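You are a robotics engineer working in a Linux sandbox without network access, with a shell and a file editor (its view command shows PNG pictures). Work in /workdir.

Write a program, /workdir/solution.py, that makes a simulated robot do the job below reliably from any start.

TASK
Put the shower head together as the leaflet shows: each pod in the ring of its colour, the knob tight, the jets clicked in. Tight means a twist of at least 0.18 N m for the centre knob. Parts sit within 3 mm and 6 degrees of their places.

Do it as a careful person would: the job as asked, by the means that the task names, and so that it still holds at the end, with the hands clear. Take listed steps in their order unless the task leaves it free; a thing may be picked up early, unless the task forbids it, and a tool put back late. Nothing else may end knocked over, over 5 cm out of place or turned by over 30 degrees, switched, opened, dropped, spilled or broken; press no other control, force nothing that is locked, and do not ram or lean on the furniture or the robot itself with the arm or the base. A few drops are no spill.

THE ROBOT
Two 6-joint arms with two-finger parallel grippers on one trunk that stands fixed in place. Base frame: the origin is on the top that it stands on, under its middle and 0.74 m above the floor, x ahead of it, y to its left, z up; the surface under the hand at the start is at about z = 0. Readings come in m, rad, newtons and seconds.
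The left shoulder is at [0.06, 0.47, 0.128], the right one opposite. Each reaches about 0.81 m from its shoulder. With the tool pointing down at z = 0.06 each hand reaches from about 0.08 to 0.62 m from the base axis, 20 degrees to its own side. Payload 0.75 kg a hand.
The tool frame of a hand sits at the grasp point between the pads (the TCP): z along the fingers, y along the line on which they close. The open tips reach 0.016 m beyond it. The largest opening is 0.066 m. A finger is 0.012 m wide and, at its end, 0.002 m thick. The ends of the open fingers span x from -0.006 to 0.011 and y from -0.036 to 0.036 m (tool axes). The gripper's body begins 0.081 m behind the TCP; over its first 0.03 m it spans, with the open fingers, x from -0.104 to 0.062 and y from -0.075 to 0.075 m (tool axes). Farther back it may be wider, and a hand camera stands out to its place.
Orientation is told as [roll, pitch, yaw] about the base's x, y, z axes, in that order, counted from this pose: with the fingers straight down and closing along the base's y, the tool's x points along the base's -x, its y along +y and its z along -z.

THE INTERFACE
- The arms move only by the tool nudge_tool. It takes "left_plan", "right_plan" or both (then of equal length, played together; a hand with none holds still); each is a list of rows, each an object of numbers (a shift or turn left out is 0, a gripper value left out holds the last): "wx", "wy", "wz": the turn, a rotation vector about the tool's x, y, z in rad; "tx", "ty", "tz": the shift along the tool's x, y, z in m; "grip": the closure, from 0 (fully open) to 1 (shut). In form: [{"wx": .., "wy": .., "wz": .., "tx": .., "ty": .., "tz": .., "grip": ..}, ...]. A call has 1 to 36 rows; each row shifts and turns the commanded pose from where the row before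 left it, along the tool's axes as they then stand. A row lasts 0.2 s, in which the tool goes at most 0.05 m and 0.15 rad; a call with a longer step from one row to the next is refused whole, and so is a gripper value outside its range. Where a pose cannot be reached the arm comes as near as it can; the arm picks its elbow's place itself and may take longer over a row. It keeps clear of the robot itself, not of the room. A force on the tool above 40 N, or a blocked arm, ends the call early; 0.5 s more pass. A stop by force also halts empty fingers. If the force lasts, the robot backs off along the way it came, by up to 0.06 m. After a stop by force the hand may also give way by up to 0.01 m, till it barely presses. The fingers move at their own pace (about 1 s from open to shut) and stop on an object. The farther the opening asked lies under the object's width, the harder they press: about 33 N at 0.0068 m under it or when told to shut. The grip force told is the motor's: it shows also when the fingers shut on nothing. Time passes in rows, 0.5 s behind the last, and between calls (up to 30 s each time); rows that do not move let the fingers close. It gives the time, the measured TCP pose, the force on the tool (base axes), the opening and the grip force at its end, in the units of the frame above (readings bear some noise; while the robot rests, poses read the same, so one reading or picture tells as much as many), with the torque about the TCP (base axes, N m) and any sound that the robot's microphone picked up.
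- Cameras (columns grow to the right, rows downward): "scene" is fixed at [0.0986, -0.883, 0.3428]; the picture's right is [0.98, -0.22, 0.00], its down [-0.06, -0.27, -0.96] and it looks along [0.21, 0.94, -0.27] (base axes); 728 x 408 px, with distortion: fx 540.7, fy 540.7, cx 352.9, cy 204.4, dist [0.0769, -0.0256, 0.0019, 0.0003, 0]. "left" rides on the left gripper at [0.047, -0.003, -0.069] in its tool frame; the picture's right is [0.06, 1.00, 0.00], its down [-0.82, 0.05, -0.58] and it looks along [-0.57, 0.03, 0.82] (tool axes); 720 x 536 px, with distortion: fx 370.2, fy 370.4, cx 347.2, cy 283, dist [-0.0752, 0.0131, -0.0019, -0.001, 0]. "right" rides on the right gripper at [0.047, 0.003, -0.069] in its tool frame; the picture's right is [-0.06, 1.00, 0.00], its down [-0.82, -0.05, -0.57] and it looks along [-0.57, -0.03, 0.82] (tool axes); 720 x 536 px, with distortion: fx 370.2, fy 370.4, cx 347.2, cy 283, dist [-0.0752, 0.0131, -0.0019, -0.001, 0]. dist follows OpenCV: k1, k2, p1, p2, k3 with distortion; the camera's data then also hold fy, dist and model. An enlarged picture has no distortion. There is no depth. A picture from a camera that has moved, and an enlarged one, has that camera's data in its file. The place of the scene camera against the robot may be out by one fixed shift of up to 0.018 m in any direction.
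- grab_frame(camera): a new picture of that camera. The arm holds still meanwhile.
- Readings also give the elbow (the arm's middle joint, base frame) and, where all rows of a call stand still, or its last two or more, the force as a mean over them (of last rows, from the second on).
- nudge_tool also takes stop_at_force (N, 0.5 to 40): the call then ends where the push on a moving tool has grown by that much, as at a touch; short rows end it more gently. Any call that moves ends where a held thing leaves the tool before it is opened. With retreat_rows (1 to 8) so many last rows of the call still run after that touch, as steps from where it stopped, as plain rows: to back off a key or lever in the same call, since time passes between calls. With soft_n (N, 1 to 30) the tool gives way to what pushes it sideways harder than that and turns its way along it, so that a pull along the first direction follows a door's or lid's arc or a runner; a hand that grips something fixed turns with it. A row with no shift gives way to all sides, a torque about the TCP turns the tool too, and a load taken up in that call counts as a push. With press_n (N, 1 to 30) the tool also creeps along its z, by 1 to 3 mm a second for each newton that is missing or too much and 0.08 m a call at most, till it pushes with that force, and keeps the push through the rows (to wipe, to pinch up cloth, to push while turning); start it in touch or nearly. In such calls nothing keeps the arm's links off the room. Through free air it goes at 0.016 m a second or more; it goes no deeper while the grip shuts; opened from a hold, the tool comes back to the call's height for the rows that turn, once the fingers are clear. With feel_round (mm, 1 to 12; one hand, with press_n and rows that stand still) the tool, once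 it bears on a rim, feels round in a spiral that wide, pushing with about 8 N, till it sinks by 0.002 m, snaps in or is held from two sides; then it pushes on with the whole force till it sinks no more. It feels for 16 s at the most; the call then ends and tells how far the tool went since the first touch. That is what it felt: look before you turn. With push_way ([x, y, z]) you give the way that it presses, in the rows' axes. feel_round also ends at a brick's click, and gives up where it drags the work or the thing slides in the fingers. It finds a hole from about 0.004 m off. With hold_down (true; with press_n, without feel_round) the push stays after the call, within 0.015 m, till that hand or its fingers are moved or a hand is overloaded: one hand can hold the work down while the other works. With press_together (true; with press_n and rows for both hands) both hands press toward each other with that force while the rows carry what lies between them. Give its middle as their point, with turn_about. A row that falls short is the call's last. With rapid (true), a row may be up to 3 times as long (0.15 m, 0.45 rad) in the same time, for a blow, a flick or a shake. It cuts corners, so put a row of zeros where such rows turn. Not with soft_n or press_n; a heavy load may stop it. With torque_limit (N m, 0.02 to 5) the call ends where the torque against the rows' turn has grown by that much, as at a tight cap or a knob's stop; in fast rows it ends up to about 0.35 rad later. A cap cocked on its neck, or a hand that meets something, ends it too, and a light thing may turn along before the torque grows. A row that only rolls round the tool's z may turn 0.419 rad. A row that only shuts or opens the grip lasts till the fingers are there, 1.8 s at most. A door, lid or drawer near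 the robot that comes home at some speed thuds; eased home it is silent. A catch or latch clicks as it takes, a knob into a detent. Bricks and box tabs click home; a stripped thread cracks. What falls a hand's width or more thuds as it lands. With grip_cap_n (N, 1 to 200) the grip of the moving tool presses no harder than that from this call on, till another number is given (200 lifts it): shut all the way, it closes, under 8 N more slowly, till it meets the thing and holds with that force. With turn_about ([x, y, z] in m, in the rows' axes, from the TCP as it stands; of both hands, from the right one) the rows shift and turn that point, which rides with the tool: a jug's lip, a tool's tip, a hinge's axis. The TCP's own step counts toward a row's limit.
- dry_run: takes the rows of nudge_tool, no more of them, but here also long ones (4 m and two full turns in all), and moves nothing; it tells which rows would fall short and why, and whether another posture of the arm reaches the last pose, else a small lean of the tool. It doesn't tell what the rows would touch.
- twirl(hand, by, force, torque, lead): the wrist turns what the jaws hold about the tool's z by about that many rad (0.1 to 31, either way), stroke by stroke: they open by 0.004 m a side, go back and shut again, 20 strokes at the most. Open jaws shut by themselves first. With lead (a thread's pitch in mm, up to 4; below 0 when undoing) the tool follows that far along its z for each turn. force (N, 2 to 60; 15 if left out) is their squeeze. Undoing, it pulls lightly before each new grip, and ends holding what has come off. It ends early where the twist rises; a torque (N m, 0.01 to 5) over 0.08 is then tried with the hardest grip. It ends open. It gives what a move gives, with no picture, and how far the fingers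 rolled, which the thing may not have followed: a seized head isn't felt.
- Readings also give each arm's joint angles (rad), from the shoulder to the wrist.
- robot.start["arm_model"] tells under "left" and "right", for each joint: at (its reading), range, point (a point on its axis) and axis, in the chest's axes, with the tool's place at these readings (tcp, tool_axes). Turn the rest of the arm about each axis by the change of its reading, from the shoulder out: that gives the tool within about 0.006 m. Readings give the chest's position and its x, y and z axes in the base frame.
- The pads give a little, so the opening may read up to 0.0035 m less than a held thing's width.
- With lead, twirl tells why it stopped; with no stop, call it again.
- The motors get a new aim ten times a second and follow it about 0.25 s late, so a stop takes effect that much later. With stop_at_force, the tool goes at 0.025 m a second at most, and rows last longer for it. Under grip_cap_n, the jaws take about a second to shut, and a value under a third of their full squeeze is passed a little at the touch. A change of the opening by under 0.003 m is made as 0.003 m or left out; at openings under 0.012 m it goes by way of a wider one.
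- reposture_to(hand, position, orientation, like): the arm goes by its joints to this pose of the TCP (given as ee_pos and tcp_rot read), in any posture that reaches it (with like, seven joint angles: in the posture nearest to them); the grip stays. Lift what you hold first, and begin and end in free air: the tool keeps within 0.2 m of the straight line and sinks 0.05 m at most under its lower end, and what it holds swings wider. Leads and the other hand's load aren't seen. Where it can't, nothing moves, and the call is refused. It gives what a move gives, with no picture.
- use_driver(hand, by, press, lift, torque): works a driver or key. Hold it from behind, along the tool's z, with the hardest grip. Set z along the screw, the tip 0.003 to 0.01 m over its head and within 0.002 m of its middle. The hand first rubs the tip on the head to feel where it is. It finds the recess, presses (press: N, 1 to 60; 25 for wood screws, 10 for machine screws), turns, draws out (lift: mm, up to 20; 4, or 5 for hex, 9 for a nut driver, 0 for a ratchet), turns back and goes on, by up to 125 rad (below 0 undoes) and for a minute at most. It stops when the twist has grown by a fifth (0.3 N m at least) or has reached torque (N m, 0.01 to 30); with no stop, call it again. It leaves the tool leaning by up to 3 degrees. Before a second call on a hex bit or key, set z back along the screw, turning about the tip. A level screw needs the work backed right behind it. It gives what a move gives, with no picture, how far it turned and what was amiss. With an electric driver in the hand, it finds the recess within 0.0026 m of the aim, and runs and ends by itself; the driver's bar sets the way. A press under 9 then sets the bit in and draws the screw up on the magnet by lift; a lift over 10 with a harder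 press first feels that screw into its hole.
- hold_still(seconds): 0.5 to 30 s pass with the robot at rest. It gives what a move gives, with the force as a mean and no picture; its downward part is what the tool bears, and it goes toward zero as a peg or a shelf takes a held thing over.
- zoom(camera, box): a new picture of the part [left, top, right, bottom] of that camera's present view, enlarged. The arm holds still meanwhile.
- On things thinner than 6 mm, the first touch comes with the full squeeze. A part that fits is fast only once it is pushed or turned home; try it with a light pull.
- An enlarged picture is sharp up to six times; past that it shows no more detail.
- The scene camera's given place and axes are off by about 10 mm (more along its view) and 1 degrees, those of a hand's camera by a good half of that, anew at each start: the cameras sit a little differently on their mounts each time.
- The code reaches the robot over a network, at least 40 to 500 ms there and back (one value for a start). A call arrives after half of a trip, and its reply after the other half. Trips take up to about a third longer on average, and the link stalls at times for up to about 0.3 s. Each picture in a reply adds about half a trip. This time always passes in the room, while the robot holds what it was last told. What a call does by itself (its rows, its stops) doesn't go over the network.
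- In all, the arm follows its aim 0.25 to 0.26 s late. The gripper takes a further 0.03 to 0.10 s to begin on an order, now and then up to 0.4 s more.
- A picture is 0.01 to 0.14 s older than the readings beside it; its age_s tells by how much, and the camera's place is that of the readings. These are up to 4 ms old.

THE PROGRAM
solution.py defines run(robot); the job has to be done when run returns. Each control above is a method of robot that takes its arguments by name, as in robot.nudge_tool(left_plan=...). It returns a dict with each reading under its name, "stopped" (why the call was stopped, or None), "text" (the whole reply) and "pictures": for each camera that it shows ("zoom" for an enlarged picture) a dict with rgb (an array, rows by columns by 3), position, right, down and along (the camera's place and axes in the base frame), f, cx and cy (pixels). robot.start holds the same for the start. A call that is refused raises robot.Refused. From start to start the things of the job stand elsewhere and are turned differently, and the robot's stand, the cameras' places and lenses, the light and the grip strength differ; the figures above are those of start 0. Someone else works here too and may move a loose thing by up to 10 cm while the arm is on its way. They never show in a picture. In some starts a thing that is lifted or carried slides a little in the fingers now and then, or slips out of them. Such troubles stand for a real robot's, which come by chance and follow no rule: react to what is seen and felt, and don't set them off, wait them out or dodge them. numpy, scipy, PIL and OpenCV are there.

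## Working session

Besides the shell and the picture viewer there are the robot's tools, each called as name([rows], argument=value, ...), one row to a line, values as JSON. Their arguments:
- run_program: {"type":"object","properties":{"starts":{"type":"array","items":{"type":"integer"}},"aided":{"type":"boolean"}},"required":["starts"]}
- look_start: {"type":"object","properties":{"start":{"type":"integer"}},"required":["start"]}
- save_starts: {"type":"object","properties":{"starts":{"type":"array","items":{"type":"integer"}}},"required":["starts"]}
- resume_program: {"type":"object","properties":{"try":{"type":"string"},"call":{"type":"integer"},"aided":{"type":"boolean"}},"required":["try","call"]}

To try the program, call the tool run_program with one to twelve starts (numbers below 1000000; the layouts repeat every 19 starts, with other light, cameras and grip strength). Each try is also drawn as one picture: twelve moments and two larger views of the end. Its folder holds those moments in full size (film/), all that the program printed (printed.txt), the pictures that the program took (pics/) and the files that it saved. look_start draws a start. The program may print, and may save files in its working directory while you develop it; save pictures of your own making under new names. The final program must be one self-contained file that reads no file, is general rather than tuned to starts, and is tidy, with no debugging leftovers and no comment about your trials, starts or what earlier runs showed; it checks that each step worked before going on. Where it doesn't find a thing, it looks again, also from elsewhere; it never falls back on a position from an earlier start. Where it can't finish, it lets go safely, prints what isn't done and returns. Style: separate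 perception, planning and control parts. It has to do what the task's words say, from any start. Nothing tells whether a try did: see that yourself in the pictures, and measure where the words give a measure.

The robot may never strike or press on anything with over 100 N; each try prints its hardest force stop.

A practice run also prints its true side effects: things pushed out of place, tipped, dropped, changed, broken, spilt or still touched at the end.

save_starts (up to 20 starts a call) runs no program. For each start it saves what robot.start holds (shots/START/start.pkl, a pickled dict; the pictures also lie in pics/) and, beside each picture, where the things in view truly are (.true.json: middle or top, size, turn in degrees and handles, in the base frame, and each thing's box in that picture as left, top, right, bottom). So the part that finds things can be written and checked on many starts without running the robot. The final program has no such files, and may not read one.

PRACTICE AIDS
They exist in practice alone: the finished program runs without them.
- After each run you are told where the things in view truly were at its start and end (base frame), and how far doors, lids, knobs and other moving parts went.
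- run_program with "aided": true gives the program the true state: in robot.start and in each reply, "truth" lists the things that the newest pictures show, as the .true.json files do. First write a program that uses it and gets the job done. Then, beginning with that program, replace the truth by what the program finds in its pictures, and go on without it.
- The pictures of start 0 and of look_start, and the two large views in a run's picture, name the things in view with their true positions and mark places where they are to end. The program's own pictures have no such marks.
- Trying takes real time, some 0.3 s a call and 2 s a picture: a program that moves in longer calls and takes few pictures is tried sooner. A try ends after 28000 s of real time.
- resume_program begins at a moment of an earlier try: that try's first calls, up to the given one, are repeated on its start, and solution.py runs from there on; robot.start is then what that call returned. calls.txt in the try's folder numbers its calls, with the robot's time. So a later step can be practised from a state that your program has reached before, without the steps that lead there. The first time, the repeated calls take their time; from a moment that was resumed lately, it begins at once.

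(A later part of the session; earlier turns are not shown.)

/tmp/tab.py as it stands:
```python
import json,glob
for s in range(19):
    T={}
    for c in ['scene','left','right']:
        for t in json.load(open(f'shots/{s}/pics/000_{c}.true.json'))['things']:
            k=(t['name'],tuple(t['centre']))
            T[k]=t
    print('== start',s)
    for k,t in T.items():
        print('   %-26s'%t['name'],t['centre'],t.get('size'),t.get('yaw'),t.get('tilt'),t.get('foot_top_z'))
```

```bash
cd /workdir; python3 /tmp/tab.py | tail -n +151 | sed 's/\[0.0[0-9]*, 0.0[0-9]*, 0.01[0-9]\] //; s/  */ /g' | grep -v -e t-shirt
```

```text
== start 9
 clay bead pod [0.182, -0.176, 0.008] -177.0 0 [0.0, 0.016]
 mineral bead pod [0.212, 0.151, 0.012] 172.0 35 [-0.002, 0.026]
 carbon bead pod [0.183, 0.058, 0.008] 126.0 0 [0.0, 0.016]
 flow limiter [0.379, 0.013, 0.02] -63.0 0 [0.012, 0.028]
 channel plate [0.42, 0.165, 0.02] -84.0 0 [0.012, 0.028]
 massage rotor [0.372, 0.075, 0.018] -90.0 0 [0.012, 0.023]
 spray plate [0.405, -0.225, 0.019] [0.104, 0.104, 0.014] -90.0 0 [0.012, 0.026]
 jet nozzle [0.298, -0.217, 0.02] 35.0 0 [0.012, 0.027]
 jet nozzle [0.279, -0.418, 0.006] 40.0 90 [-0.001, 0.014]
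 jet nozzle [0.239, -0.194, 0.02] 115.0 0 [0.012, 0.027]
 jet nozzle [0.323, -0.304, 0.02] 123.0 0 [0.012, 0.027]
 centre knob [0.43, -0.36, 0.021] 2.0 0 [0.012, 0.029]
 shower head body [0.354, -0.07, 0.044] [0.104, 0.227, 0.064] -90.0 0 [0.012, 0.076]
 shower head parts board [0.36, -0.07, 0.015] [0.66, 0.27, 0.03] -90.0 0 [0.0, 0.03]
 shower head leaflet [0.619, -0.114, 0.133] [0.42, 0.193, 0.265] -87.0 0 [0.0, 0.265]
== start 10
 clay bead pod [0.177, 0.214, 0.008] -104.0 0 [0.0, 0.016]
 mineral bead pod [0.234, 0.059, 0.02] 106.0 0 [0.012, 0.028]
 carbon bead pod [0.231, 0.222, 0.02] 149.0 0 [0.012, 0.028]
 flow limiter [0.347, 0.137, 0.02] -102.0 0 [0.012, 0.028]
 channel plate [0.476, 0.222, 0.02] 116.0 0 [0.012, 0.028]
 massage rotor [0.385, 0.048, 0.018] -99.0 0 [0.012, 0.023]
 spray plate [0.366, -0.21, 0.019] [0.104, 0.104, 0.014] -69.0 0 [0.012, 0.026]
 jet nozzle [0.33, 0.026, 0.02] 105.0 0 [0.012, 0.027]
 jet nozzle [0.266, -0.147, 0.02] -103.0 0 [0.012, 0.027]
 jet nozzle [0.195, -0.198, 0.008] 148.0 0 [0.0, 0.015]
 jet nozzle [0.449, -0.443, 0.006] -1.0 90 [-0.003, 0.015]
 centre knob [0.44, -0.335, 0.021] 57.0 0 [0.012, 0.029]
 shower head body [0.354, -0.07, 0.044] [0.104, 0.227, 0.064] -90.0 0 [0.012, 0.076]
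 shower head parts board [0.36, -0.07, 0.015] [0.66, 0.27, 0.03] -90.0 0 [0.0, 0.03]
 shower head leaflet [0.62, -0.07, 0.133] [0.42, 0.193, 0.265] -90.0 0 [0.0, 0.265]
== start 11
 clay bead pod [0.273, 0.126, 0.02] 22.0 0 [0.012, 0.028]
 mineral bead pod [0.177, 0.175, 0.008] 38.0 0 [0.0, 0.016]
 carbon bead pod [0.239, 0.197, 0.02] -78.0 0 [0.012, 0.028]
 flow limiter [0.319, 0.078, 0.02] -122.0 0 [0.012, 0.028]
 channel plate [0.399, 0.27, 0.018] 14.0 12 [-0.002, 0.038]
 massage rotor [0.453, 0.022, 0.018] -95.0 0 [0.012, 0.023]
 spray plate [0.405, -0.225, 0.019] [0.104, 0.104, 0.014] -90.0 0 [0.012, 0.026]
 jet nozzle [0.388, 0.018, 0.02] -75.0 0 [0.012, 0.027]
 jet nozzle [0.213, -0.206, 0.008] 107.0 0 [0.0, 0.015]
 jet nozzle [0.185, -0.234, 0.008] 95.0 0 [0.0, 0.015]
 jet nozzle [0.469, -0.386, 0.02] 153.0 0 [0.012, 0.027]
 centre knob [0.307, -0.409, 0.016] -19.0 39 [-0.003, 0.035]
 shower head body [0.354, -0.07, 0.044] [0.104, 0.227, 0.064] -90.0 0 [0.012, 0.076]
 shower head parts board [0.36, -0.07, 0.015] [0.66, 0.27, 0.03] -90.0 0 [0.0, 0.03]
 shower head leaflet [0.616, -0.028, 0.133] [0.42, 0.193, 0.265] -88.0 0 [0.0, 0.265]
== start 12
 clay bead pod [0.197, 0.093, 0.008] -53.0 0 [0.0, 0.016]
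 mineral bead pod [0.18, 0.157, 0.008] 12.0 0 [0.0, 0.016]
 carbon bead pod [0.199, 0.195, 0.008] 89.0 0 [0.0, 0.016]
 flow limiter [0.283, -0.154, 0.02] -37.0 0 [0.012, 0.028]
 channel plate [0.434, 0.221, 0.02] 149.0 0 [0.012, 0.028]
 massage rotor [0.343, 0.085, 0.018] 47.0 0 [0.012, 0.023]
 spray plate [0.379, -0.251, 0.019] [0.104, 0.104, 0.014] -179.0 0 [0.012, 0.026]
 jet nozzle [0.314, 0.004, 0.02] 168.0 0 [0.012, 0.027]
 jet nozzle [0.275, -0.255, 0.022] -90.0 0 [0.014, 0.029]
 jet nozzle [0.275, -0.3, 0.022] -90.0 0 [0.014, 0.029]
 jet nozzle [0.315, -0.41, 0.008] 165.0 0 [0.0, 0.015]
 centre knob [0.307, -0.343, 0.021] 22.0 0 [0.012, 0.029]
 shower head body [0.354, -0.07, 0.044] [0.104, 0.227, 0.064] -90.0 0 [0.012, 0.076]
 shower head parts board [0.36, -0.07, 0.015] [0.66, 0.27, 0.03] -90.0 0 [0.0, 0.03]
 shower head leaflet [0.625, -0.089, 0.133] [0.42, 0.193, 0.265] -87.0 0 [0.0, 0.265]
== start 13
 clay bead pod [0.198, 0.109, 0.011] -86.0 90 [-0.002, 0.024]
 mineral bead pod [0.184, 0.166, 0.008] 65.0 0 [0.0, 0.016]
 carbon bead pod [0.252, 0.05, 0.02] -147.0 0 [0.012, 0.028]
 flow limiter [0.287, -0.21, 0.02] -20.0 0 [0.012, 0.028]
 channel plate [0.378, 0.192, 0.02] -128.0 0 [0.012, 0.028]
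 massage rotor [0.368, 0.03, 0.018] -123.0 0 [0.012, 0.023]
 spray plate [0.44, -0.273, 0.019] [0.104, 0.104, 0.014] 23.0 0 [0.012, 0.026]
 jet nozzle [0.277, -0.04, 0.02] 124.0 0 [0.012, 0.027]
 jet nozzle [0.228, -0.23, 0.02] -103.0 0 [0.012, 0.027]
 jet nozzle [0.191, -0.249, 0.008] 24.0 0 [0.0, 0.015]
 jet nozzle [0.344, -0.42, 0.02] 83.0 0 [0.012, 0.027]
 centre knob [0.44, -0.392, 0.021] -55.0 0 [0.012, 0.029]
 shower head body [0.354, -0.12, 0.044] [0.104, 0.227, 0.064] -90.0 0 [0.012, 0.076]
 shower head parts board [0.36, -0.12, 0.015] [0.66, 0.27, 0.03] -90.0 0 [0.0, 0.03]
 shower head leaflet [0.633, -0.118, 0.133] [0.42, 0.193, 0.265] -89.0 0 [0.0, 0.265]
== start 14
 clay bead pod [0.182, 0.132, 0.008] 37.0 0 [0.0, 0.016]
 mineral bead pod [0.23, 0.181, 0.02] 116.0 0 [0.012, 0.028]
 carbon bead pod [0.214, 0.065, 0.008] -39.0 0 [0.0, 0.016]
 flow limiter [0.457, -0.01, 0.02] -167.0 0 [0.012, 0.028]
 channel plate [0.478, 0.201, 0.02] -122.0 0 [0.012, 0.028]
 massage rotor [0.304, 0.076, 0.018] 103.0 0 [0.012, 0.023]
 spray plate [0.403, -0.338, 0.019] [0.104, 0.104, 0.014] -88.0 0 [0.012, 0.026]
 jet nozzle [0.328, -0.263, 0.02] 100.0 0 [0.012, 0.027]
 jet nozzle [0.191, -0.27, 0.008] -178.0 0 [0.0, 0.015]
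 jet nozzle [0.253, -0.231, 0.018] 51.0 90 [0.011, 0.026]
 jet nozzle [0.518, -0.321, 0.008] 102.0 180 [0.0, 0.015]
 centre knob [0.472, -0.446, 0.021] 162.0 0 [0.012, 0.029]
 shower head body [0.354, -0.12, 0.044] [0.104, 0.227, 0.064] -90.0 0 [0.012, 0.076]
 shower head parts board [0.36, -0.12, 0.015] [0.66, 0.27, 0.03] -90.0 0 [0.0, 0.03]
 shower head leaflet [0.61, -0.091, 0.133] [0.42, 0.193, 0.265] -91.0 0 [0.0, 0.265]
== start 15
 clay bead pod [0.199, 0.097, 0.008] 168.0 0 [0.0, 0.016]
 mineral bead pod [0.248, 0.125, 0.02] -155.0 0 [0.012, 0.028]
 carbon bead pod [0.215, 0.212, 0.011] -91.0 90 [-0.004, 0.026]
 flow limiter [0.337, 0.134, 0.02] -90.0 0 [0.012, 0.028]
 channel plate [0.341, 0.249, 0.02] 78.0 0 [0.012, 0.028]
 massage rotor [0.453, 0.076, 0.018] 50.0 0 [0.012, 0.023]
 spray plate [0.433, -0.243, 0.019] [0.104, 0.104, 0.014] 102.0 0 [0.012, 0.026]
 jet nozzle [0.308, -0.202, 0.02] -94.0 0 [0.012, 0.027]
 jet nozzle [0.197, -0.196, 0.008] -66.0 0 [0.0, 0.015]
 jet nozzle [0.237, -0.222, 0.02] -107.0 0 [0.012, 0.027]
 jet nozzle [0.444, -0.377, 0.02] -142.0 0 [0.012, 0.027]
 centre knob [0.379, -0.361, 0.021] 125.0 0 [0.012, 0.029]
 shower head body [0.354, -0.07, 0.044] [0.104, 0.227, 0.064] -90.0 0 [0.012, 0.076]
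 shower head parts board [0.36, -0.07, 0.015] [0.66, 0.27, 0.03] -90.0 0 [0.0, 0.03]
 shower head leaflet [0.618, -0.127, 0.133] [0.42, 0.193, 0.265] -87.0 0 [0.0, 0.265]
== start 16
 clay bead pod [0.209, 0.231, 0.008] 61.0 0 [0.0, 0.016]
 mineral bead pod [0.236, -0.172, 0.02] -100.0 0 [0.012, 0.028]
 carbon bead pod [0.23, 0.147, 0.02] 20.0 0 [0.012, 0.028]
 flow limiter [0.323, 0.148, 0.02] -84.0 0 [0.012, 0.028]
 channel plate [0.397, 0.271, 0.018] -107.0 12 [-0.002, 0.038]
 massage rotor [0.449, 0.105, 0.018] -46.0 0 [0.012, 0.023]
 spray plate [0.37, -0.198, 0.019] [0.104, 0.104, 0.014] 86.0 0 [0.012, 0.026]
 jet nozzle [0.278, 0.009, 0.02] 32.0 0 [0.012, 0.027]
 jet nozzle [0.185, -0.167, 0.008] 64.0 0 [0.0, 0.015]
 jet nozzle [0.275, -0.3, 0.022] -90.0 0 [0.014, 0.029]
 jet nozzle [0.428, -0.334, 0.02] 59.0 0 [0.012, 0.027]
 centre knob [0.466, -0.309, 0.021] 86.0 0 [0.012, 0.029]
 shower head body [0.354, -0.07, 0.044] [0.104, 0.227, 0.064] -90.0 0 [0.012, 0.076]
 shower head parts board [0.36, -0.07, 0.015] [0.66, 0.27, 0.03] -90.0 0 [0.0, 0.03]
 shower head leaflet [0.625, -0.099, 0.133] [0.42, 0.193, 0.265] -90.0 0 [0.0, 0.265]
== start 17
 clay bead pod [0.21, 0.124, 0.008] -101.0 0 [0.0, 0.016]
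 mineral bead pod [0.18, 0.195, 0.008] -23.0 0 [0.0, 0.016]
 carbon bead pod [0.228, 0.234, 0.02] -49.0 0 [0.012, 0.028]
 flow limiter [0.32, 0.147, 0.02] 93.0 0 [0.012, 0.028]
 channel plate [0.405, 0.185, 0.02] -90.0 0 [0.012, 0.028]
 massage rotor [0.395, 0.037, 0.018] 22.0 0 [0.012, 0.023]
 spray plate [0.391, -0.255, 0.019] [0.104, 0.104, 0.014] 92.0 0 [0.012, 0.026]
 jet nozzle [0.296, -0.17, 0.02] -80.0 0 [0.012, 0.027]
 jet nozzle [0.275, 0.041, 0.02] -13.0 0 [0.012, 0.027]
 jet nozzle [0.257, -0.409, 0.008] -9.0 0 [0.0, 0.015]
 jet nozzle [0.485, -0.29, 0.02] -177.0 0 [0.012, 0.027]
 centre knob [0.4, -0.371, 0.021] 82.0 0 [0.012, 0.029]
 shower head body [0.354, -0.07, 0.044] [0.104, 0.227, 0.064] -90.0 0 [0.012, 0.076]
 shower head parts board [0.36, -0.07, 0.015] [0.66, 0.27, 0.03] -90.0 0 [0.0, 0.03]
 shower head leaflet [0.629, -0.064, 0.133] [0.42, 0.193, 0.265] -89.0 0 [0.0, 0.265]
== start 18
 clay bead pod [0.193, 0.104, 0.008] -103.0 0 [0.0, 0.016]
 mineral bead pod [0.232, -0.22, 0.02] 114.0 0 [0.012, 0.028]
 carbon bead pod [0.244, 0.172, 0.02] -177.0 0 [0.012, 0.028]
 flow limiter [0.464, -0.036, 0.02] -144.0 0 [0.012, 0.028]
 channel plate [0.38, 0.179, 0.02] -60.0 0 [0.012, 0.028]
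 massage rotor [0.311, 0.058, 0.018] 101.0 0 [0.012, 0.023]
 spray plate [0.389, -0.249, 0.019] [0.104, 0.104, 0.014] -76.0 0 [0.012, 0.026]
 jet nozzle [0.483, -0.323, 0.02] 159.0 0 [0.012, 0.027]
 jet nozzle [0.176, -0.241, 0.008] -72.0 0 [0.0, 0.015]
 jet nozzle [0.269, -0.457, 0.008] 169.0 0 [0.0, 0.015]
 jet nozzle [0.362, -0.402, 0.02] -49.0 0 [0.012, 0.027]
 centre knob [0.422, -0.368, 0.021] -163.0 0 [0.012, 0.029]
 shower head body [0.354, -0.12, 0.044] [0.104, 0.227, 0.064] -90.0 0 [0.012, 0.076]
 shower head parts board [0.36, -0.12, 0.015] [0.66, 0.27, 0.03] -90.0 0 [0.0, 0.03]
 shower head leaflet [0.625, -0.139, 0.133] [0.42, 0.193, 0.265] -87.0 0 [0.0, 0.265]
```

View /workdir/v/m0.jpg

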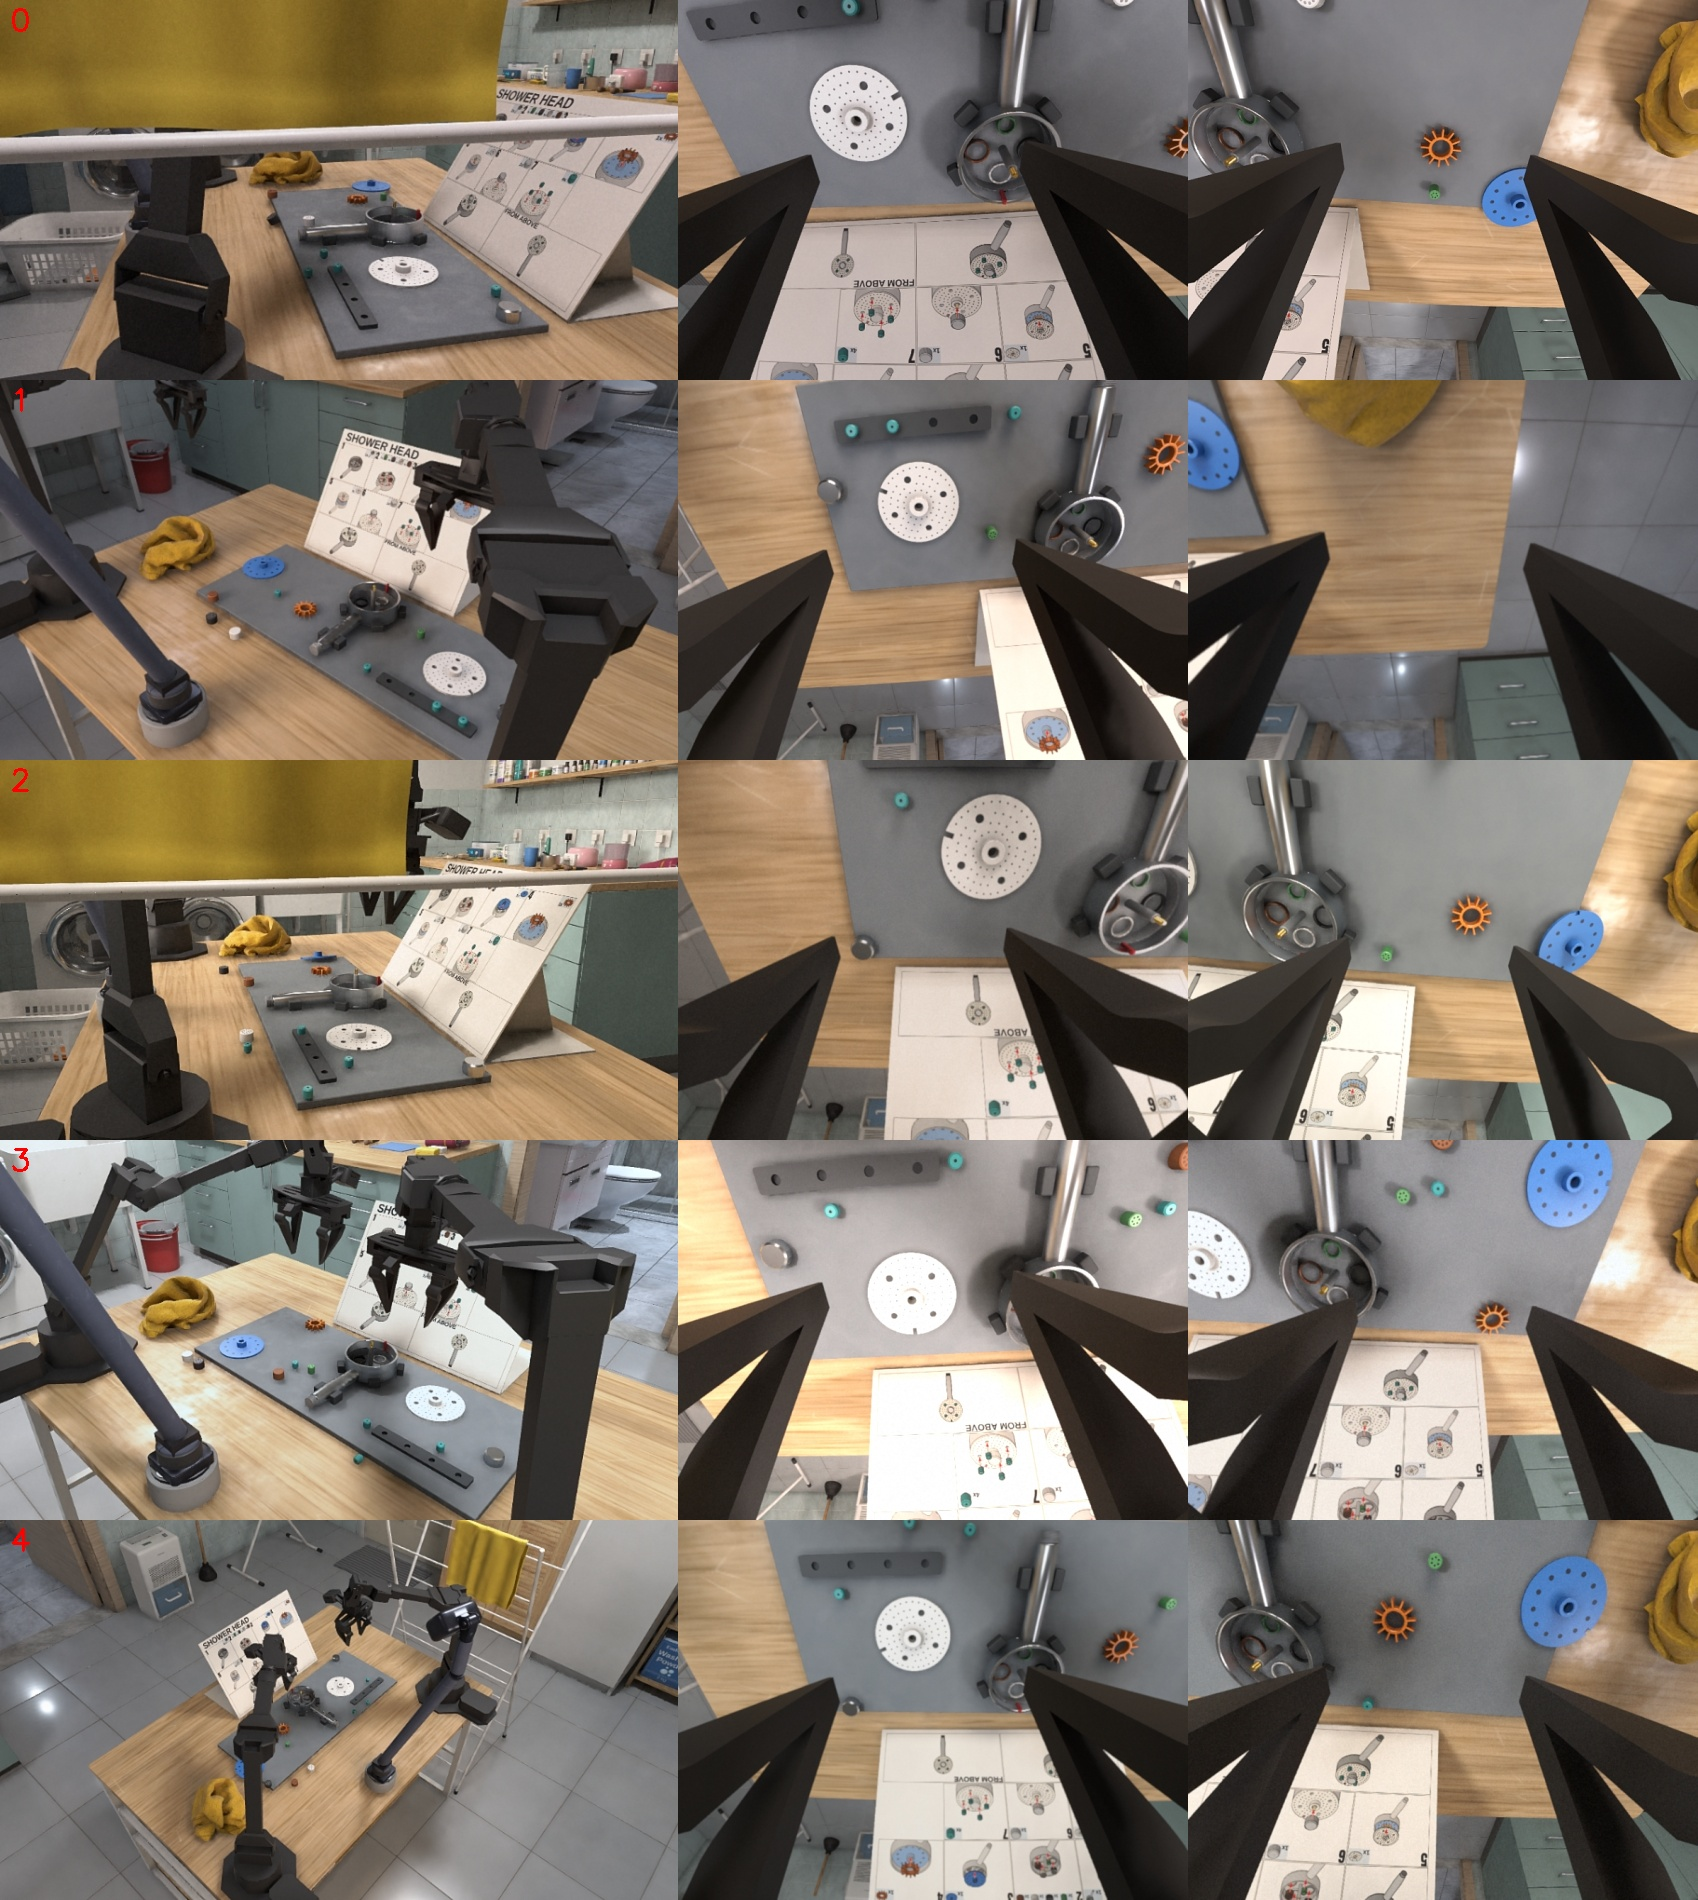

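View /workdir/v/m5.jpg

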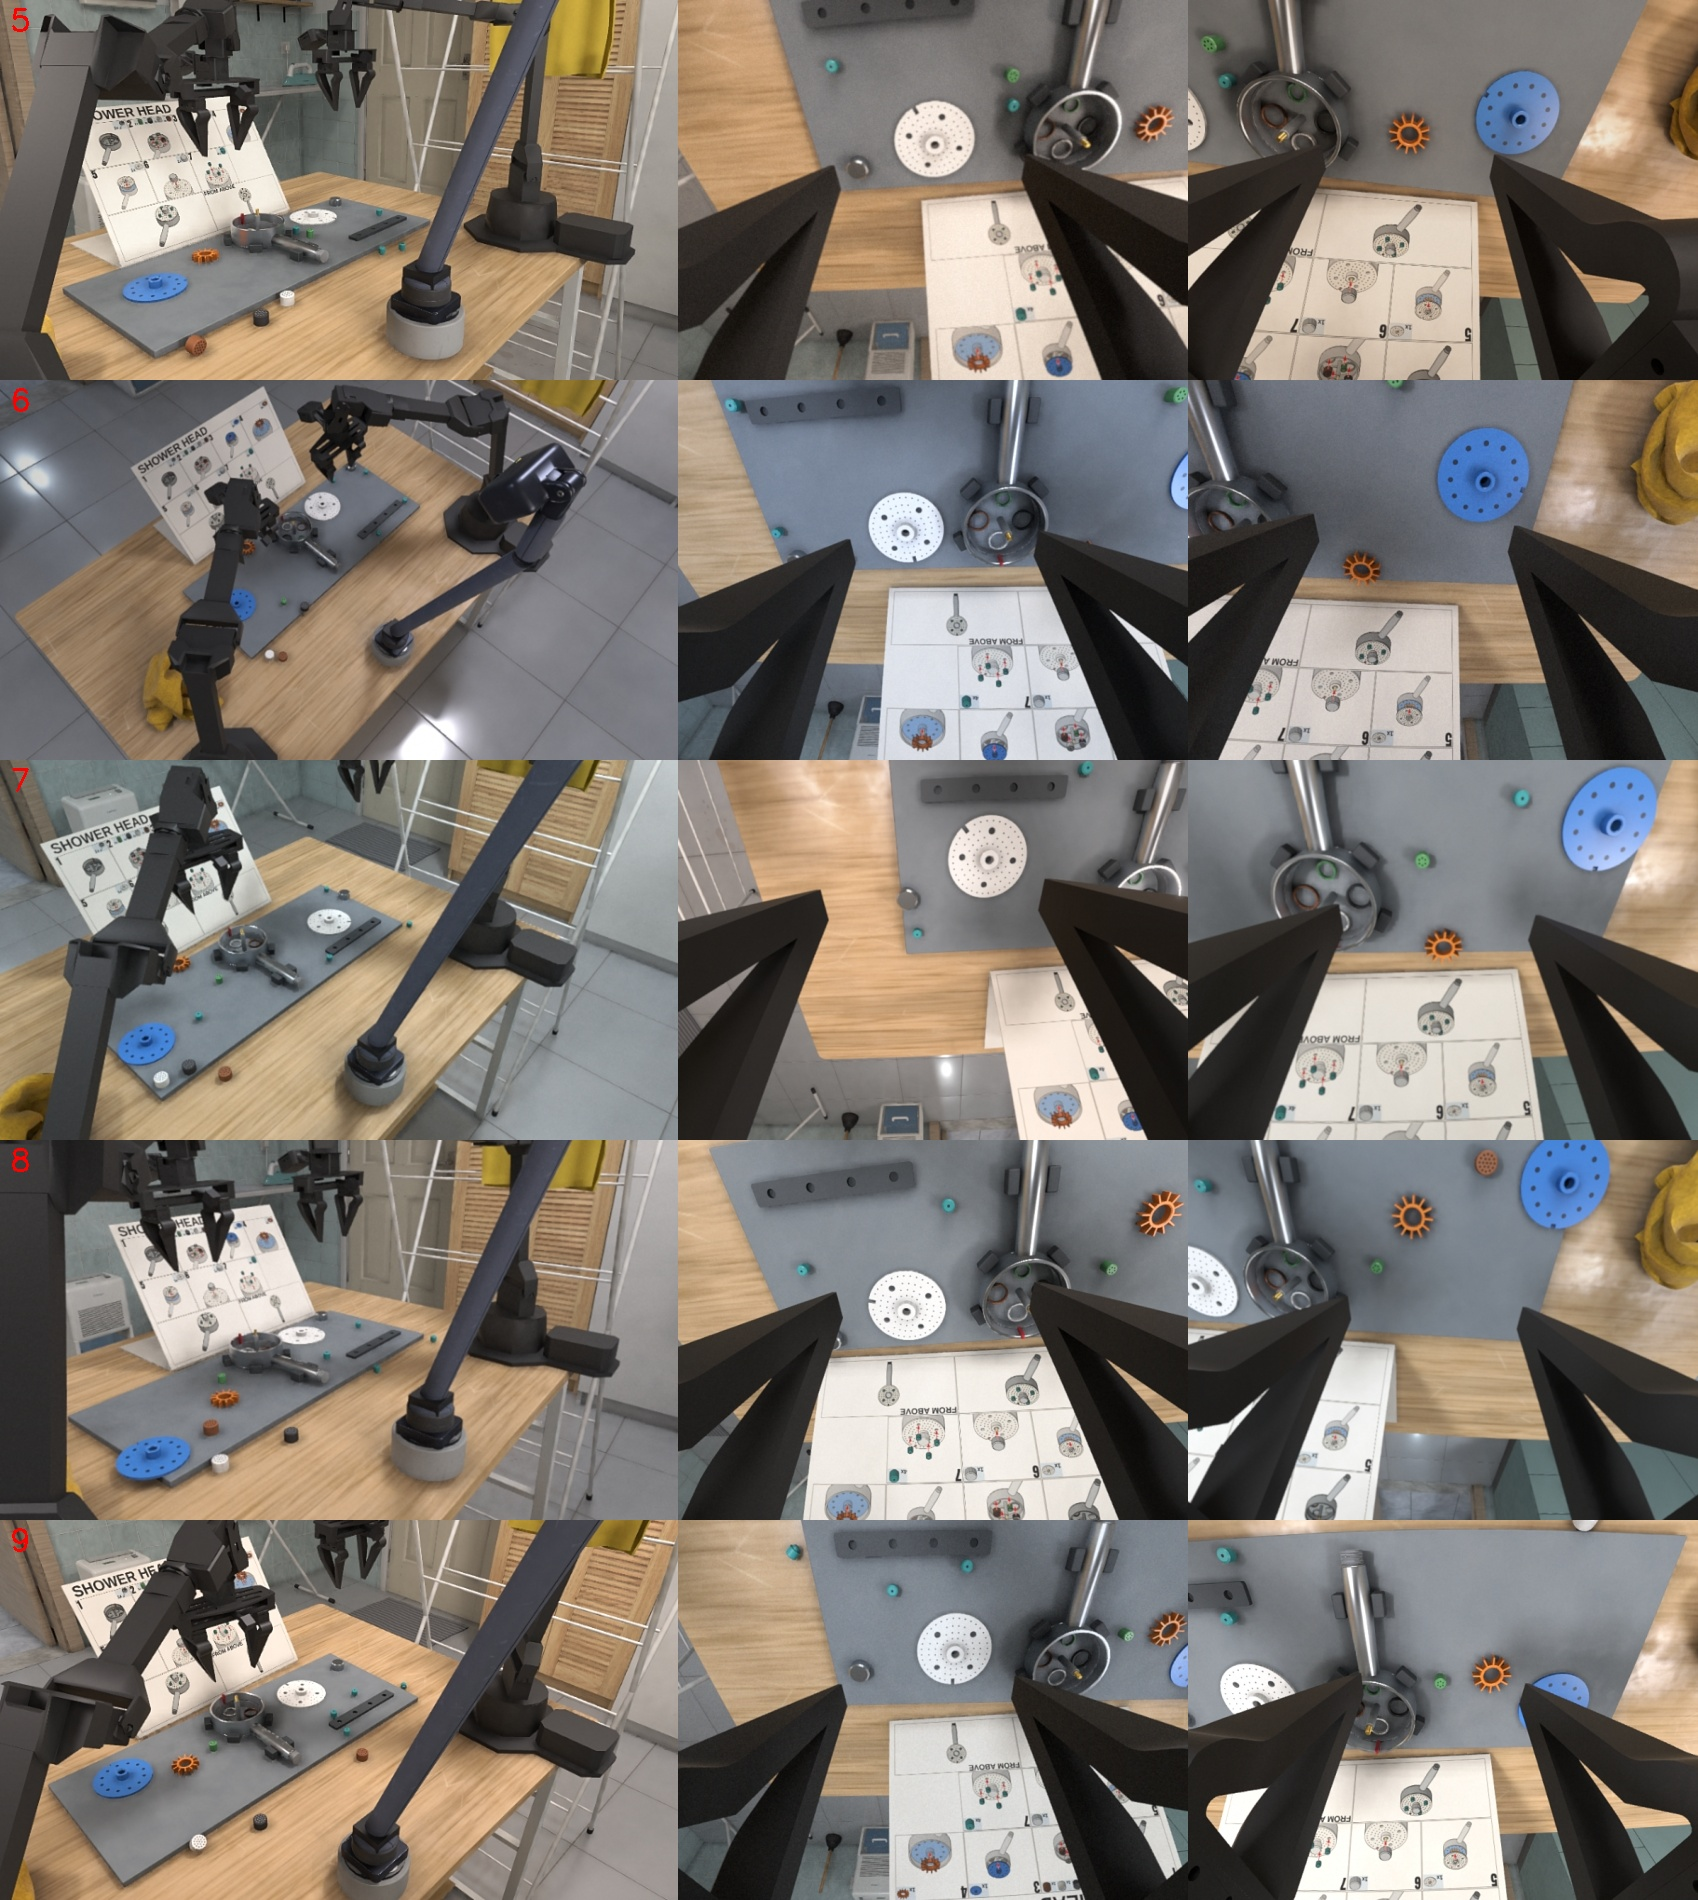

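View /workdir/v/m10.jpg

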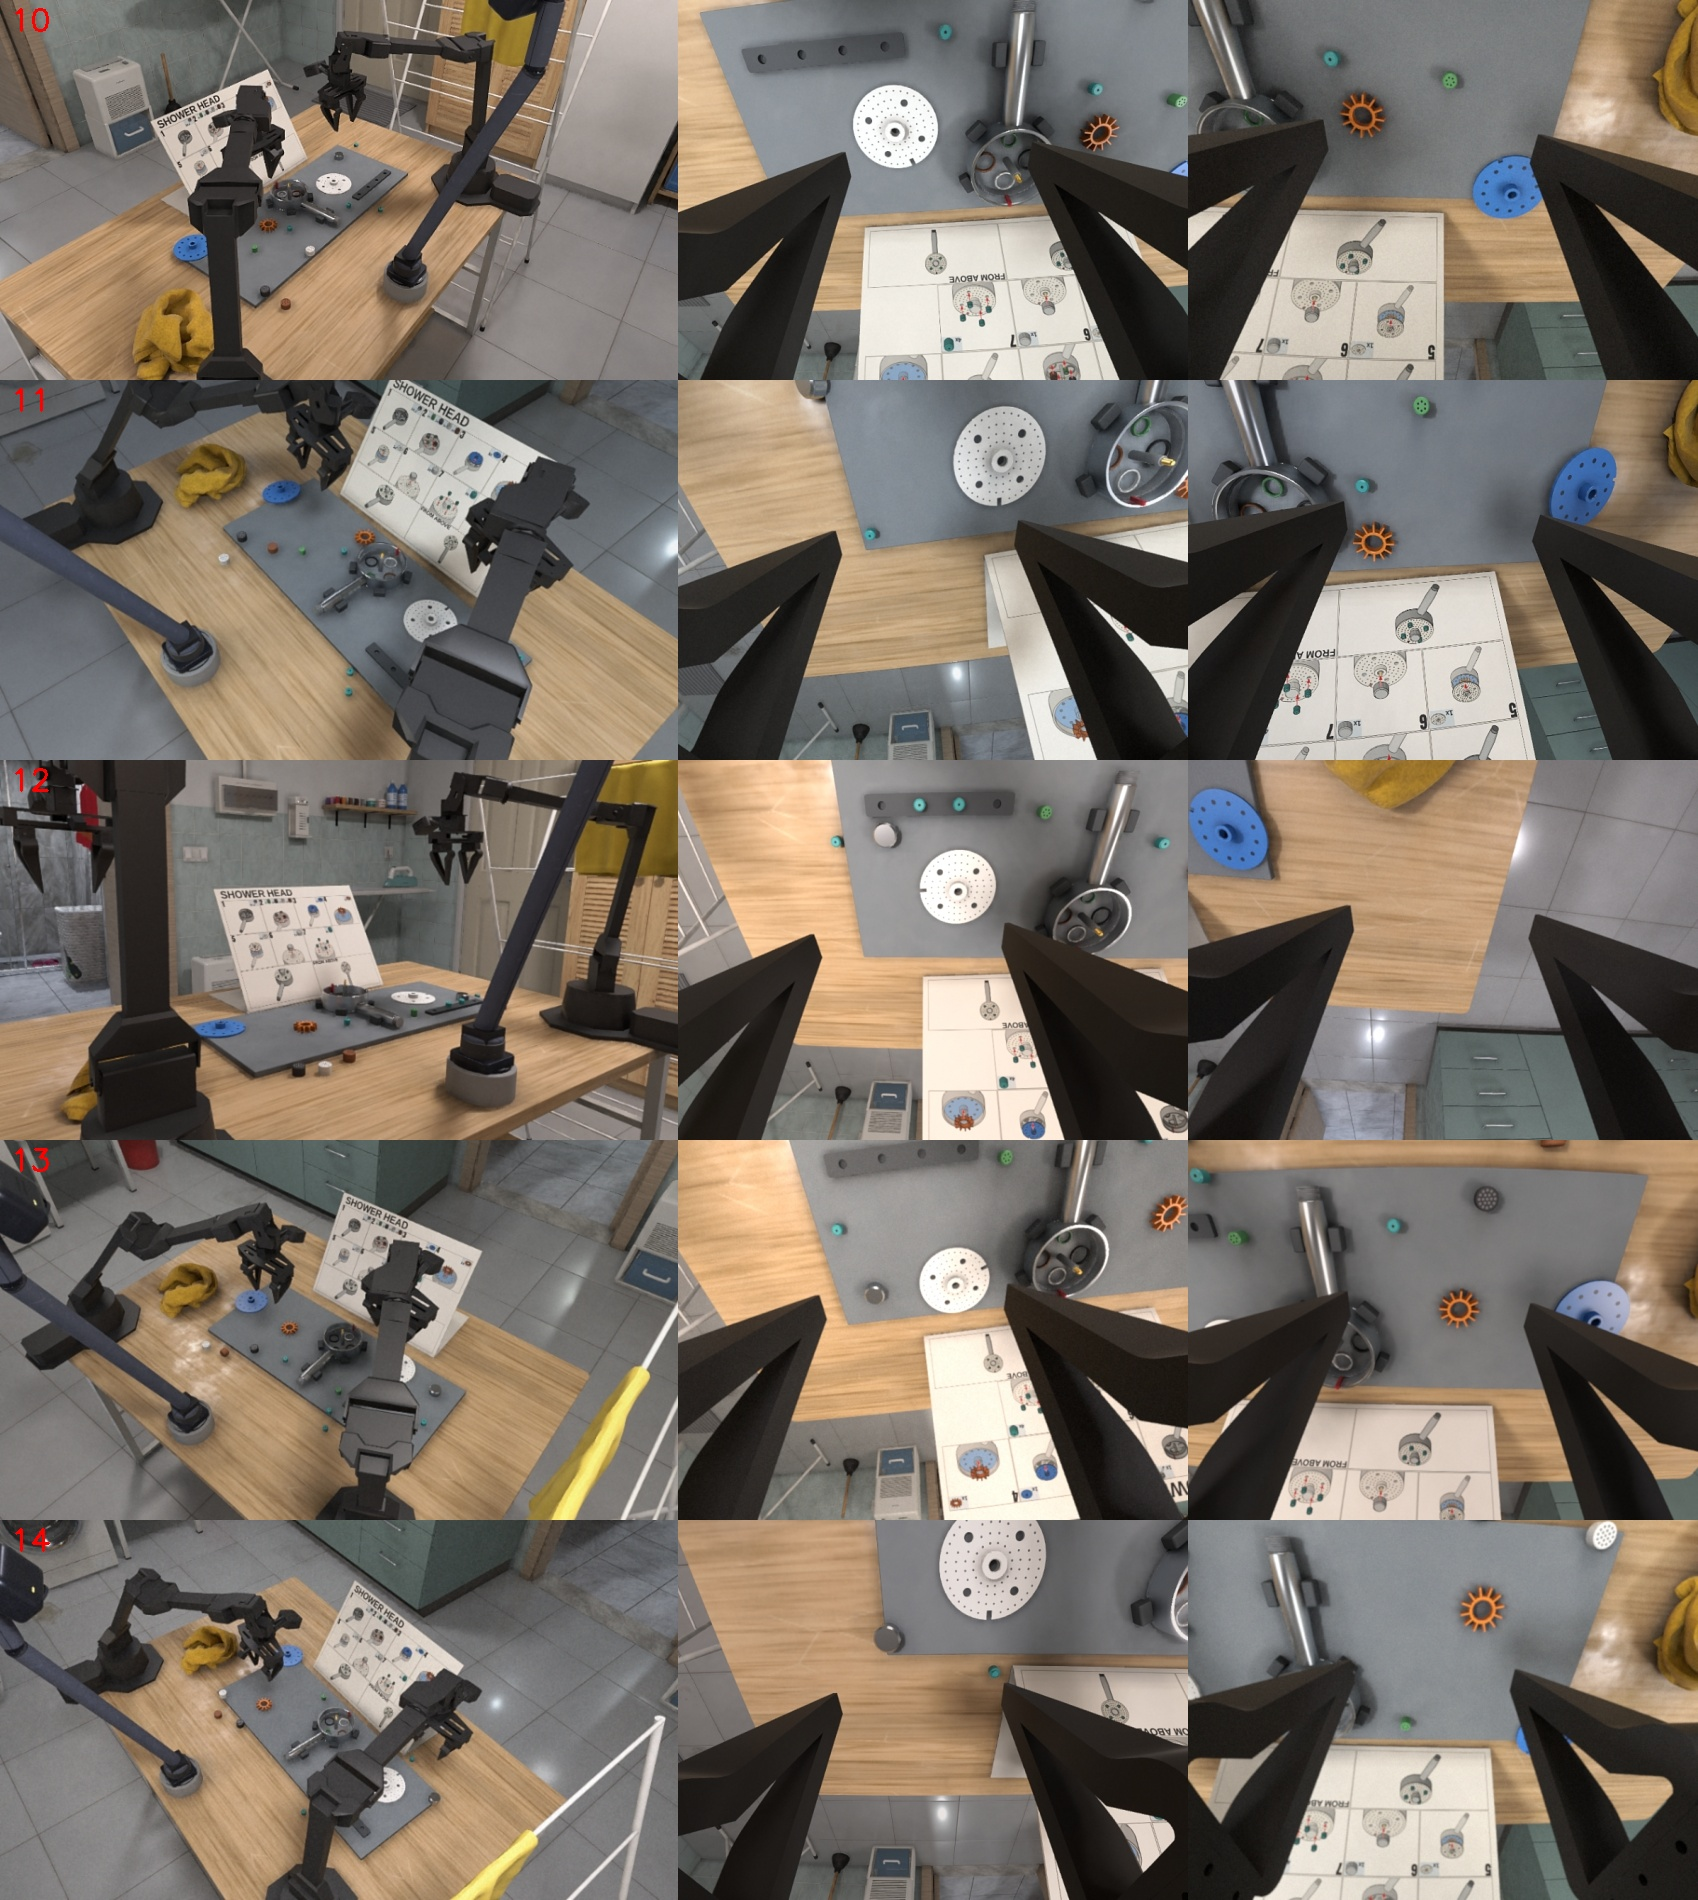

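```bash
cd /workdir; python3 -c "
import pickle,numpy as np
np.set_printoptions(precision=3,suppress=True)
for s in range(19):
    d=pickle.load(open(f'shots/{s}/start.pkl','rb'))
    p=d['pictures']
    print(s,d['left_ee_pos'],d['left_tcp_rot'],d['right_ee_pos'],d['right_tcp_rot'],d['chest position'],d['arm_model']['left']['point'][1],d['arm_model']['right']['point'][1])
    print('     ',p['scene']['position'],p['scene']['rgb'].shape,p['left']['rgb'].shape,p['left']['f'],p['left']['cx'],p['left']['cy'],p['left']['dist'],p['right']['f'])
"
```

```text
0 [0.3309, 0.1262, 0.2295] [0.012, 0.01, -0.002] [0.3225, -0.1462, 0.2298] [-0.009, 0.009, 0.002] [-0.0001, 0.0001, 0.1279] [0.06, 0.47, 0.0] [0.06, -0.47, 0.0]
      [ 0.099 -0.883  0.343] (408, 728, 3) (536, 720, 3) 370.2 347.2 283.0 [-0.075  0.013 -0.002 -0.001  0.   ] 370.2
1 [0.3969, 0.4696, 0.2798] [0.002, 0.009, 0.0] [0.3152, -0.2756, 0.2833] [-0.007, 0.007, 0.0] [-0.0001, 0.0, 0.1279] [0.06, 0.47, 0.0] [0.06, -0.47, 0.0]
      [-0.267 -0.551  0.636] (408, 728, 3) (536, 720, 3) 370.2 347.2 283.0 [-0.075  0.013 -0.002 -0.001  0.   ] 370.2
2 [0.3452, 0.0786, 0.2294] [0.012, 0.011, -0.002] [0.3646, -0.3048, 0.2316] [-0.005, 0.007, 0.002] [-0.0001, -0.0, 0.1278] [0.06, 0.47, 0.0] [0.06, -0.47, 0.0]
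      [ 0.13  -0.921  0.333] (408, 728, 3) (536, 720, 3) 370.2 347.2 283.0 [-0.075  0.013 -0.002 -0.001  0.   ] 370.2
3 [0.3463, 0.0773, 0.2556] [0.01, 0.007, -0.002] [0.3171, -0.1591, 0.231] [-0.009, 0.005, 0.0] [0.0002, 0.0, 0.1279] [0.06, 0.47, 0.0] [0.06, -0.47, 0.0]
      [-0.253 -0.514  0.568] (408, 728, 3) (536, 720, 3) 370.2 347.2 283.0 [-0.075  0.013 -0.002 -0.001  0.   ] 370.2
4 [0.3388, 0.1035, 0.2516] [0.011, 0.007, 0.0] [0.2921, -0.2012, 0.3128] [-0.01, 0.009, 0.0] [-0.0, 0.0001, 0.1278] [0.06, 0.47, 0.0] [0.06, -0.47, 0.0]
      [-0.508  0.816  1.364] (408, 728, 3) (536, 720, 3) 370.2 347.2 283.0 [-0.075  0.013 -0.002 -0.001  0.   ] 370.2
5 [0.3497, 0.0588, 0.2298] [0.01, 0.009, -0.002] [0.3397, -0.2455, 0.2734] [-0.009, 0.007, 0.0] [0.0001, -0.0, 0.1281] [0.06, 0.47, 0.0] [0.06, -0.47, 0.0]
      [-0.314  0.527  0.375] (408, 728, 3) (536, 720, 3) 370.2 347.2 283.0 [-0.075  0.013 -0.002 -0.001  0.   ] 370.2
6 [0.3305, 0.1283, 0.2293] [0.012, 0.011, -0.002] [0.3218, -0.149, 0.2816] [-0.01, 0.007, -0.002] [0.0001, 0.0001, 0.1282] [0.06, 0.47, 0.0] [0.06, -0.47, 0.0]
      [-0.247  0.464  1.161] (408, 728, 3) (536, 720, 3) 370.2 347.2 283.0 [-0.075  0.013 -0.002 -0.001  0.   ] 370.2
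7 [0.3524, 0.0368, 0.228] [0.014, 0.009, -0.002] [0.3268, -0.3625, 0.3143] [-0.005, 0.009, -0.002] [0.0002, -0.0001, 0.128] [0.06, 0.47, 0.0] [0.06, -0.47, 0.0]
      [-0.278  0.412  0.671] (408, 728, 3) (536, 720, 3) 370.2 347.2 283.0 [-0.075  0.013 -0.002 -0.001  0.   ] 370.2
8 [0.3352, 0.1162, 0.2632] [0.011, 0.007, 0.0] [0.308, -0.1745, 0.2652] [-0.009, 0.007, -0.002] [-0.0002, -0.0001, 0.1279] [0.06, 0.47, 0.0] [0.06, -0.47, 0.0]
      [-0.284  0.562  0.425] (408, 728, 3) (536, 720, 3) 370.2 347.2 283.0 [-0.075  0.013 -0.002 -0.001  0.   ] 370.2
9 [0.2905, 0.008, 0.2285] [0.016, 0.007, -0.002] [0.3152, -0.2755, 0.2905] [-0.009, 0.009, 0.0] [0.0001, 0.0, 0.128] [0.06, 0.47, 0.0] [0.06, -0.47, 0.0]
      [-0.266  0.371  0.609] (408, 728, 3) (536, 720, 3) 370.2 347.2 283.0 [-0.075  0.013 -0.002 -0.001  0.   ] 370.2
10 [0.3321, 0.1238, 0.23] [0.01, 0.009, -0.002] [0.3108, -0.1716, 0.2611] [-0.009, 0.005, -0.002] [0.0001, 0.0001, 0.128] [0.06, 0.47, 0.0] [0.06, -0.47, 0.0]
      [-0.371  0.747  0.873] (408, 728, 3) (536, 720, 3) 370.2 347.2 283.0 [-0.075  0.013 -0.002 -0.001  0.   ] 370.2
11 [0.3494, 0.0607, 0.2284] [0.014, 0.009, -0.002] [0.3955, -0.3163, 0.252] [-0.007, 0.01, 0.0] [0.0001, -0.0, 0.128] [0.06, 0.47, 0.0] [0.06, -0.47, 0.0]
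      [-0.086 -0.518  0.858] (408, 728, 3) (536, 720, 3) 370.2 347.2 283.0 [-0.075  0.013 -0.002 -0.001  0.   ] 370.2
12 [0.3967, 0.4694, 0.3003] [0.002, 0.011, 0.002] [0.3046, -0.2873, 0.3047] [-0.007, 0.009, 0.002] [0.0001, -0.0, 0.1281] [0.06, 0.47, 0.0] [0.06, -0.47, 0.0]
      [-0.416  0.628  0.337] (408, 728, 3) (536, 720, 3) 370.2 347.2 283.0 [-0.075  0.013 -0.002 -0.001  0.   ] 370.2
13 [0.2899, 0.0051, 0.2295] [0.012, 0.007, -0.002] [0.3163, -0.3348, 0.306] [-0.006, 0.009, 0.0] [0.0003, -0.0002, 0.1277] [0.06, 0.47, 0.0] [0.06, -0.47, 0.0]
      [-0.318 -0.687  1.063] (408, 728, 3) (536, 720, 3) 370.2 347.2 283.0 [-0.075  0.013 -0.002 -0.001  0.   ] 370.2
14 [0.2889, 0.0263, 0.2286] [0.016, 0.008, -0.002] [0.4465, -0.4035, 0.2304] [-0.003, 0.012, 0.0] [0.0, -0.0001, 0.1281] [0.06, 0.47, 0.0] [0.06, -0.47, 0.0]
      [-0.16  -0.778  1.151] (408, 728, 3) (536, 720, 3) 370.2 347.2 283.0 [-0.075  0.013 -0.002 -0.001  0.   ] 370.2
15 [0.3463, 0.0757, 0.23] [0.011, 0.007, -0.002] [0.3427, -0.2408, 0.262] [-0.009, 0.007, 0.0] [-0.0, 0.0, 0.1279] [0.06, 0.47, 0.0] [0.06, -0.47, 0.0]
      [ 0.128 -0.278  1.007] (408, 728, 3) (536, 720, 3) 370.2 347.2 283.0 [-0.075  0.013 -0.002 -0.001  0.   ] 370.2
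16 [0.3416, 0.0951, 0.2298] [0.012, 0.009, -0.002] [0.3617, -0.21, 0.2308] [-0.009, 0.008, 0.0] [0.0001, 0.0002, 0.1281] [0.06, 0.47, 0.0] [0.06, -0.47, 0.0]
      [-0.267 -0.54   1.135] (408, 728, 3) (536, 720, 3) 370.2 347.2 283.0 [-0.075  0.013 -0.002 -0.001  0.   ] 370.2
17 [0.2901, 0.0081, 0.2294] [0.012, 0.005, -0.002] [0.2862, -0.209, 0.2991] [-0.005, 0.009, 0.002] [0.0001, 0.0002, 0.128] [0.06, 0.47, 0.0] [0.06, -0.47, 0.0]
      [-0.321  0.484  0.407] (408, 728, 3) (536, 720, 3) 370.2 347.2 283.0 [-0.075  0.013 -0.002 -0.001  0.   ] 370.2
18 [0.2901, 0.0132, 0.2293] [0.012, 0.007, 0.0] [0.3137, -0.3294, 0.2722] [-0.003, 0.007, 0.0] [0.0001, 0.0001, 0.1279] [0.06, 0.47, 0.0] [0.06, -0.47, 0.0]
      [0.111 0.007 1.011] (408, 728, 3) (536, 720, 3) 370.2 347.2 283.0 [-0.075  0.013 -0.002 -0.001  0.   ] 370.2
```

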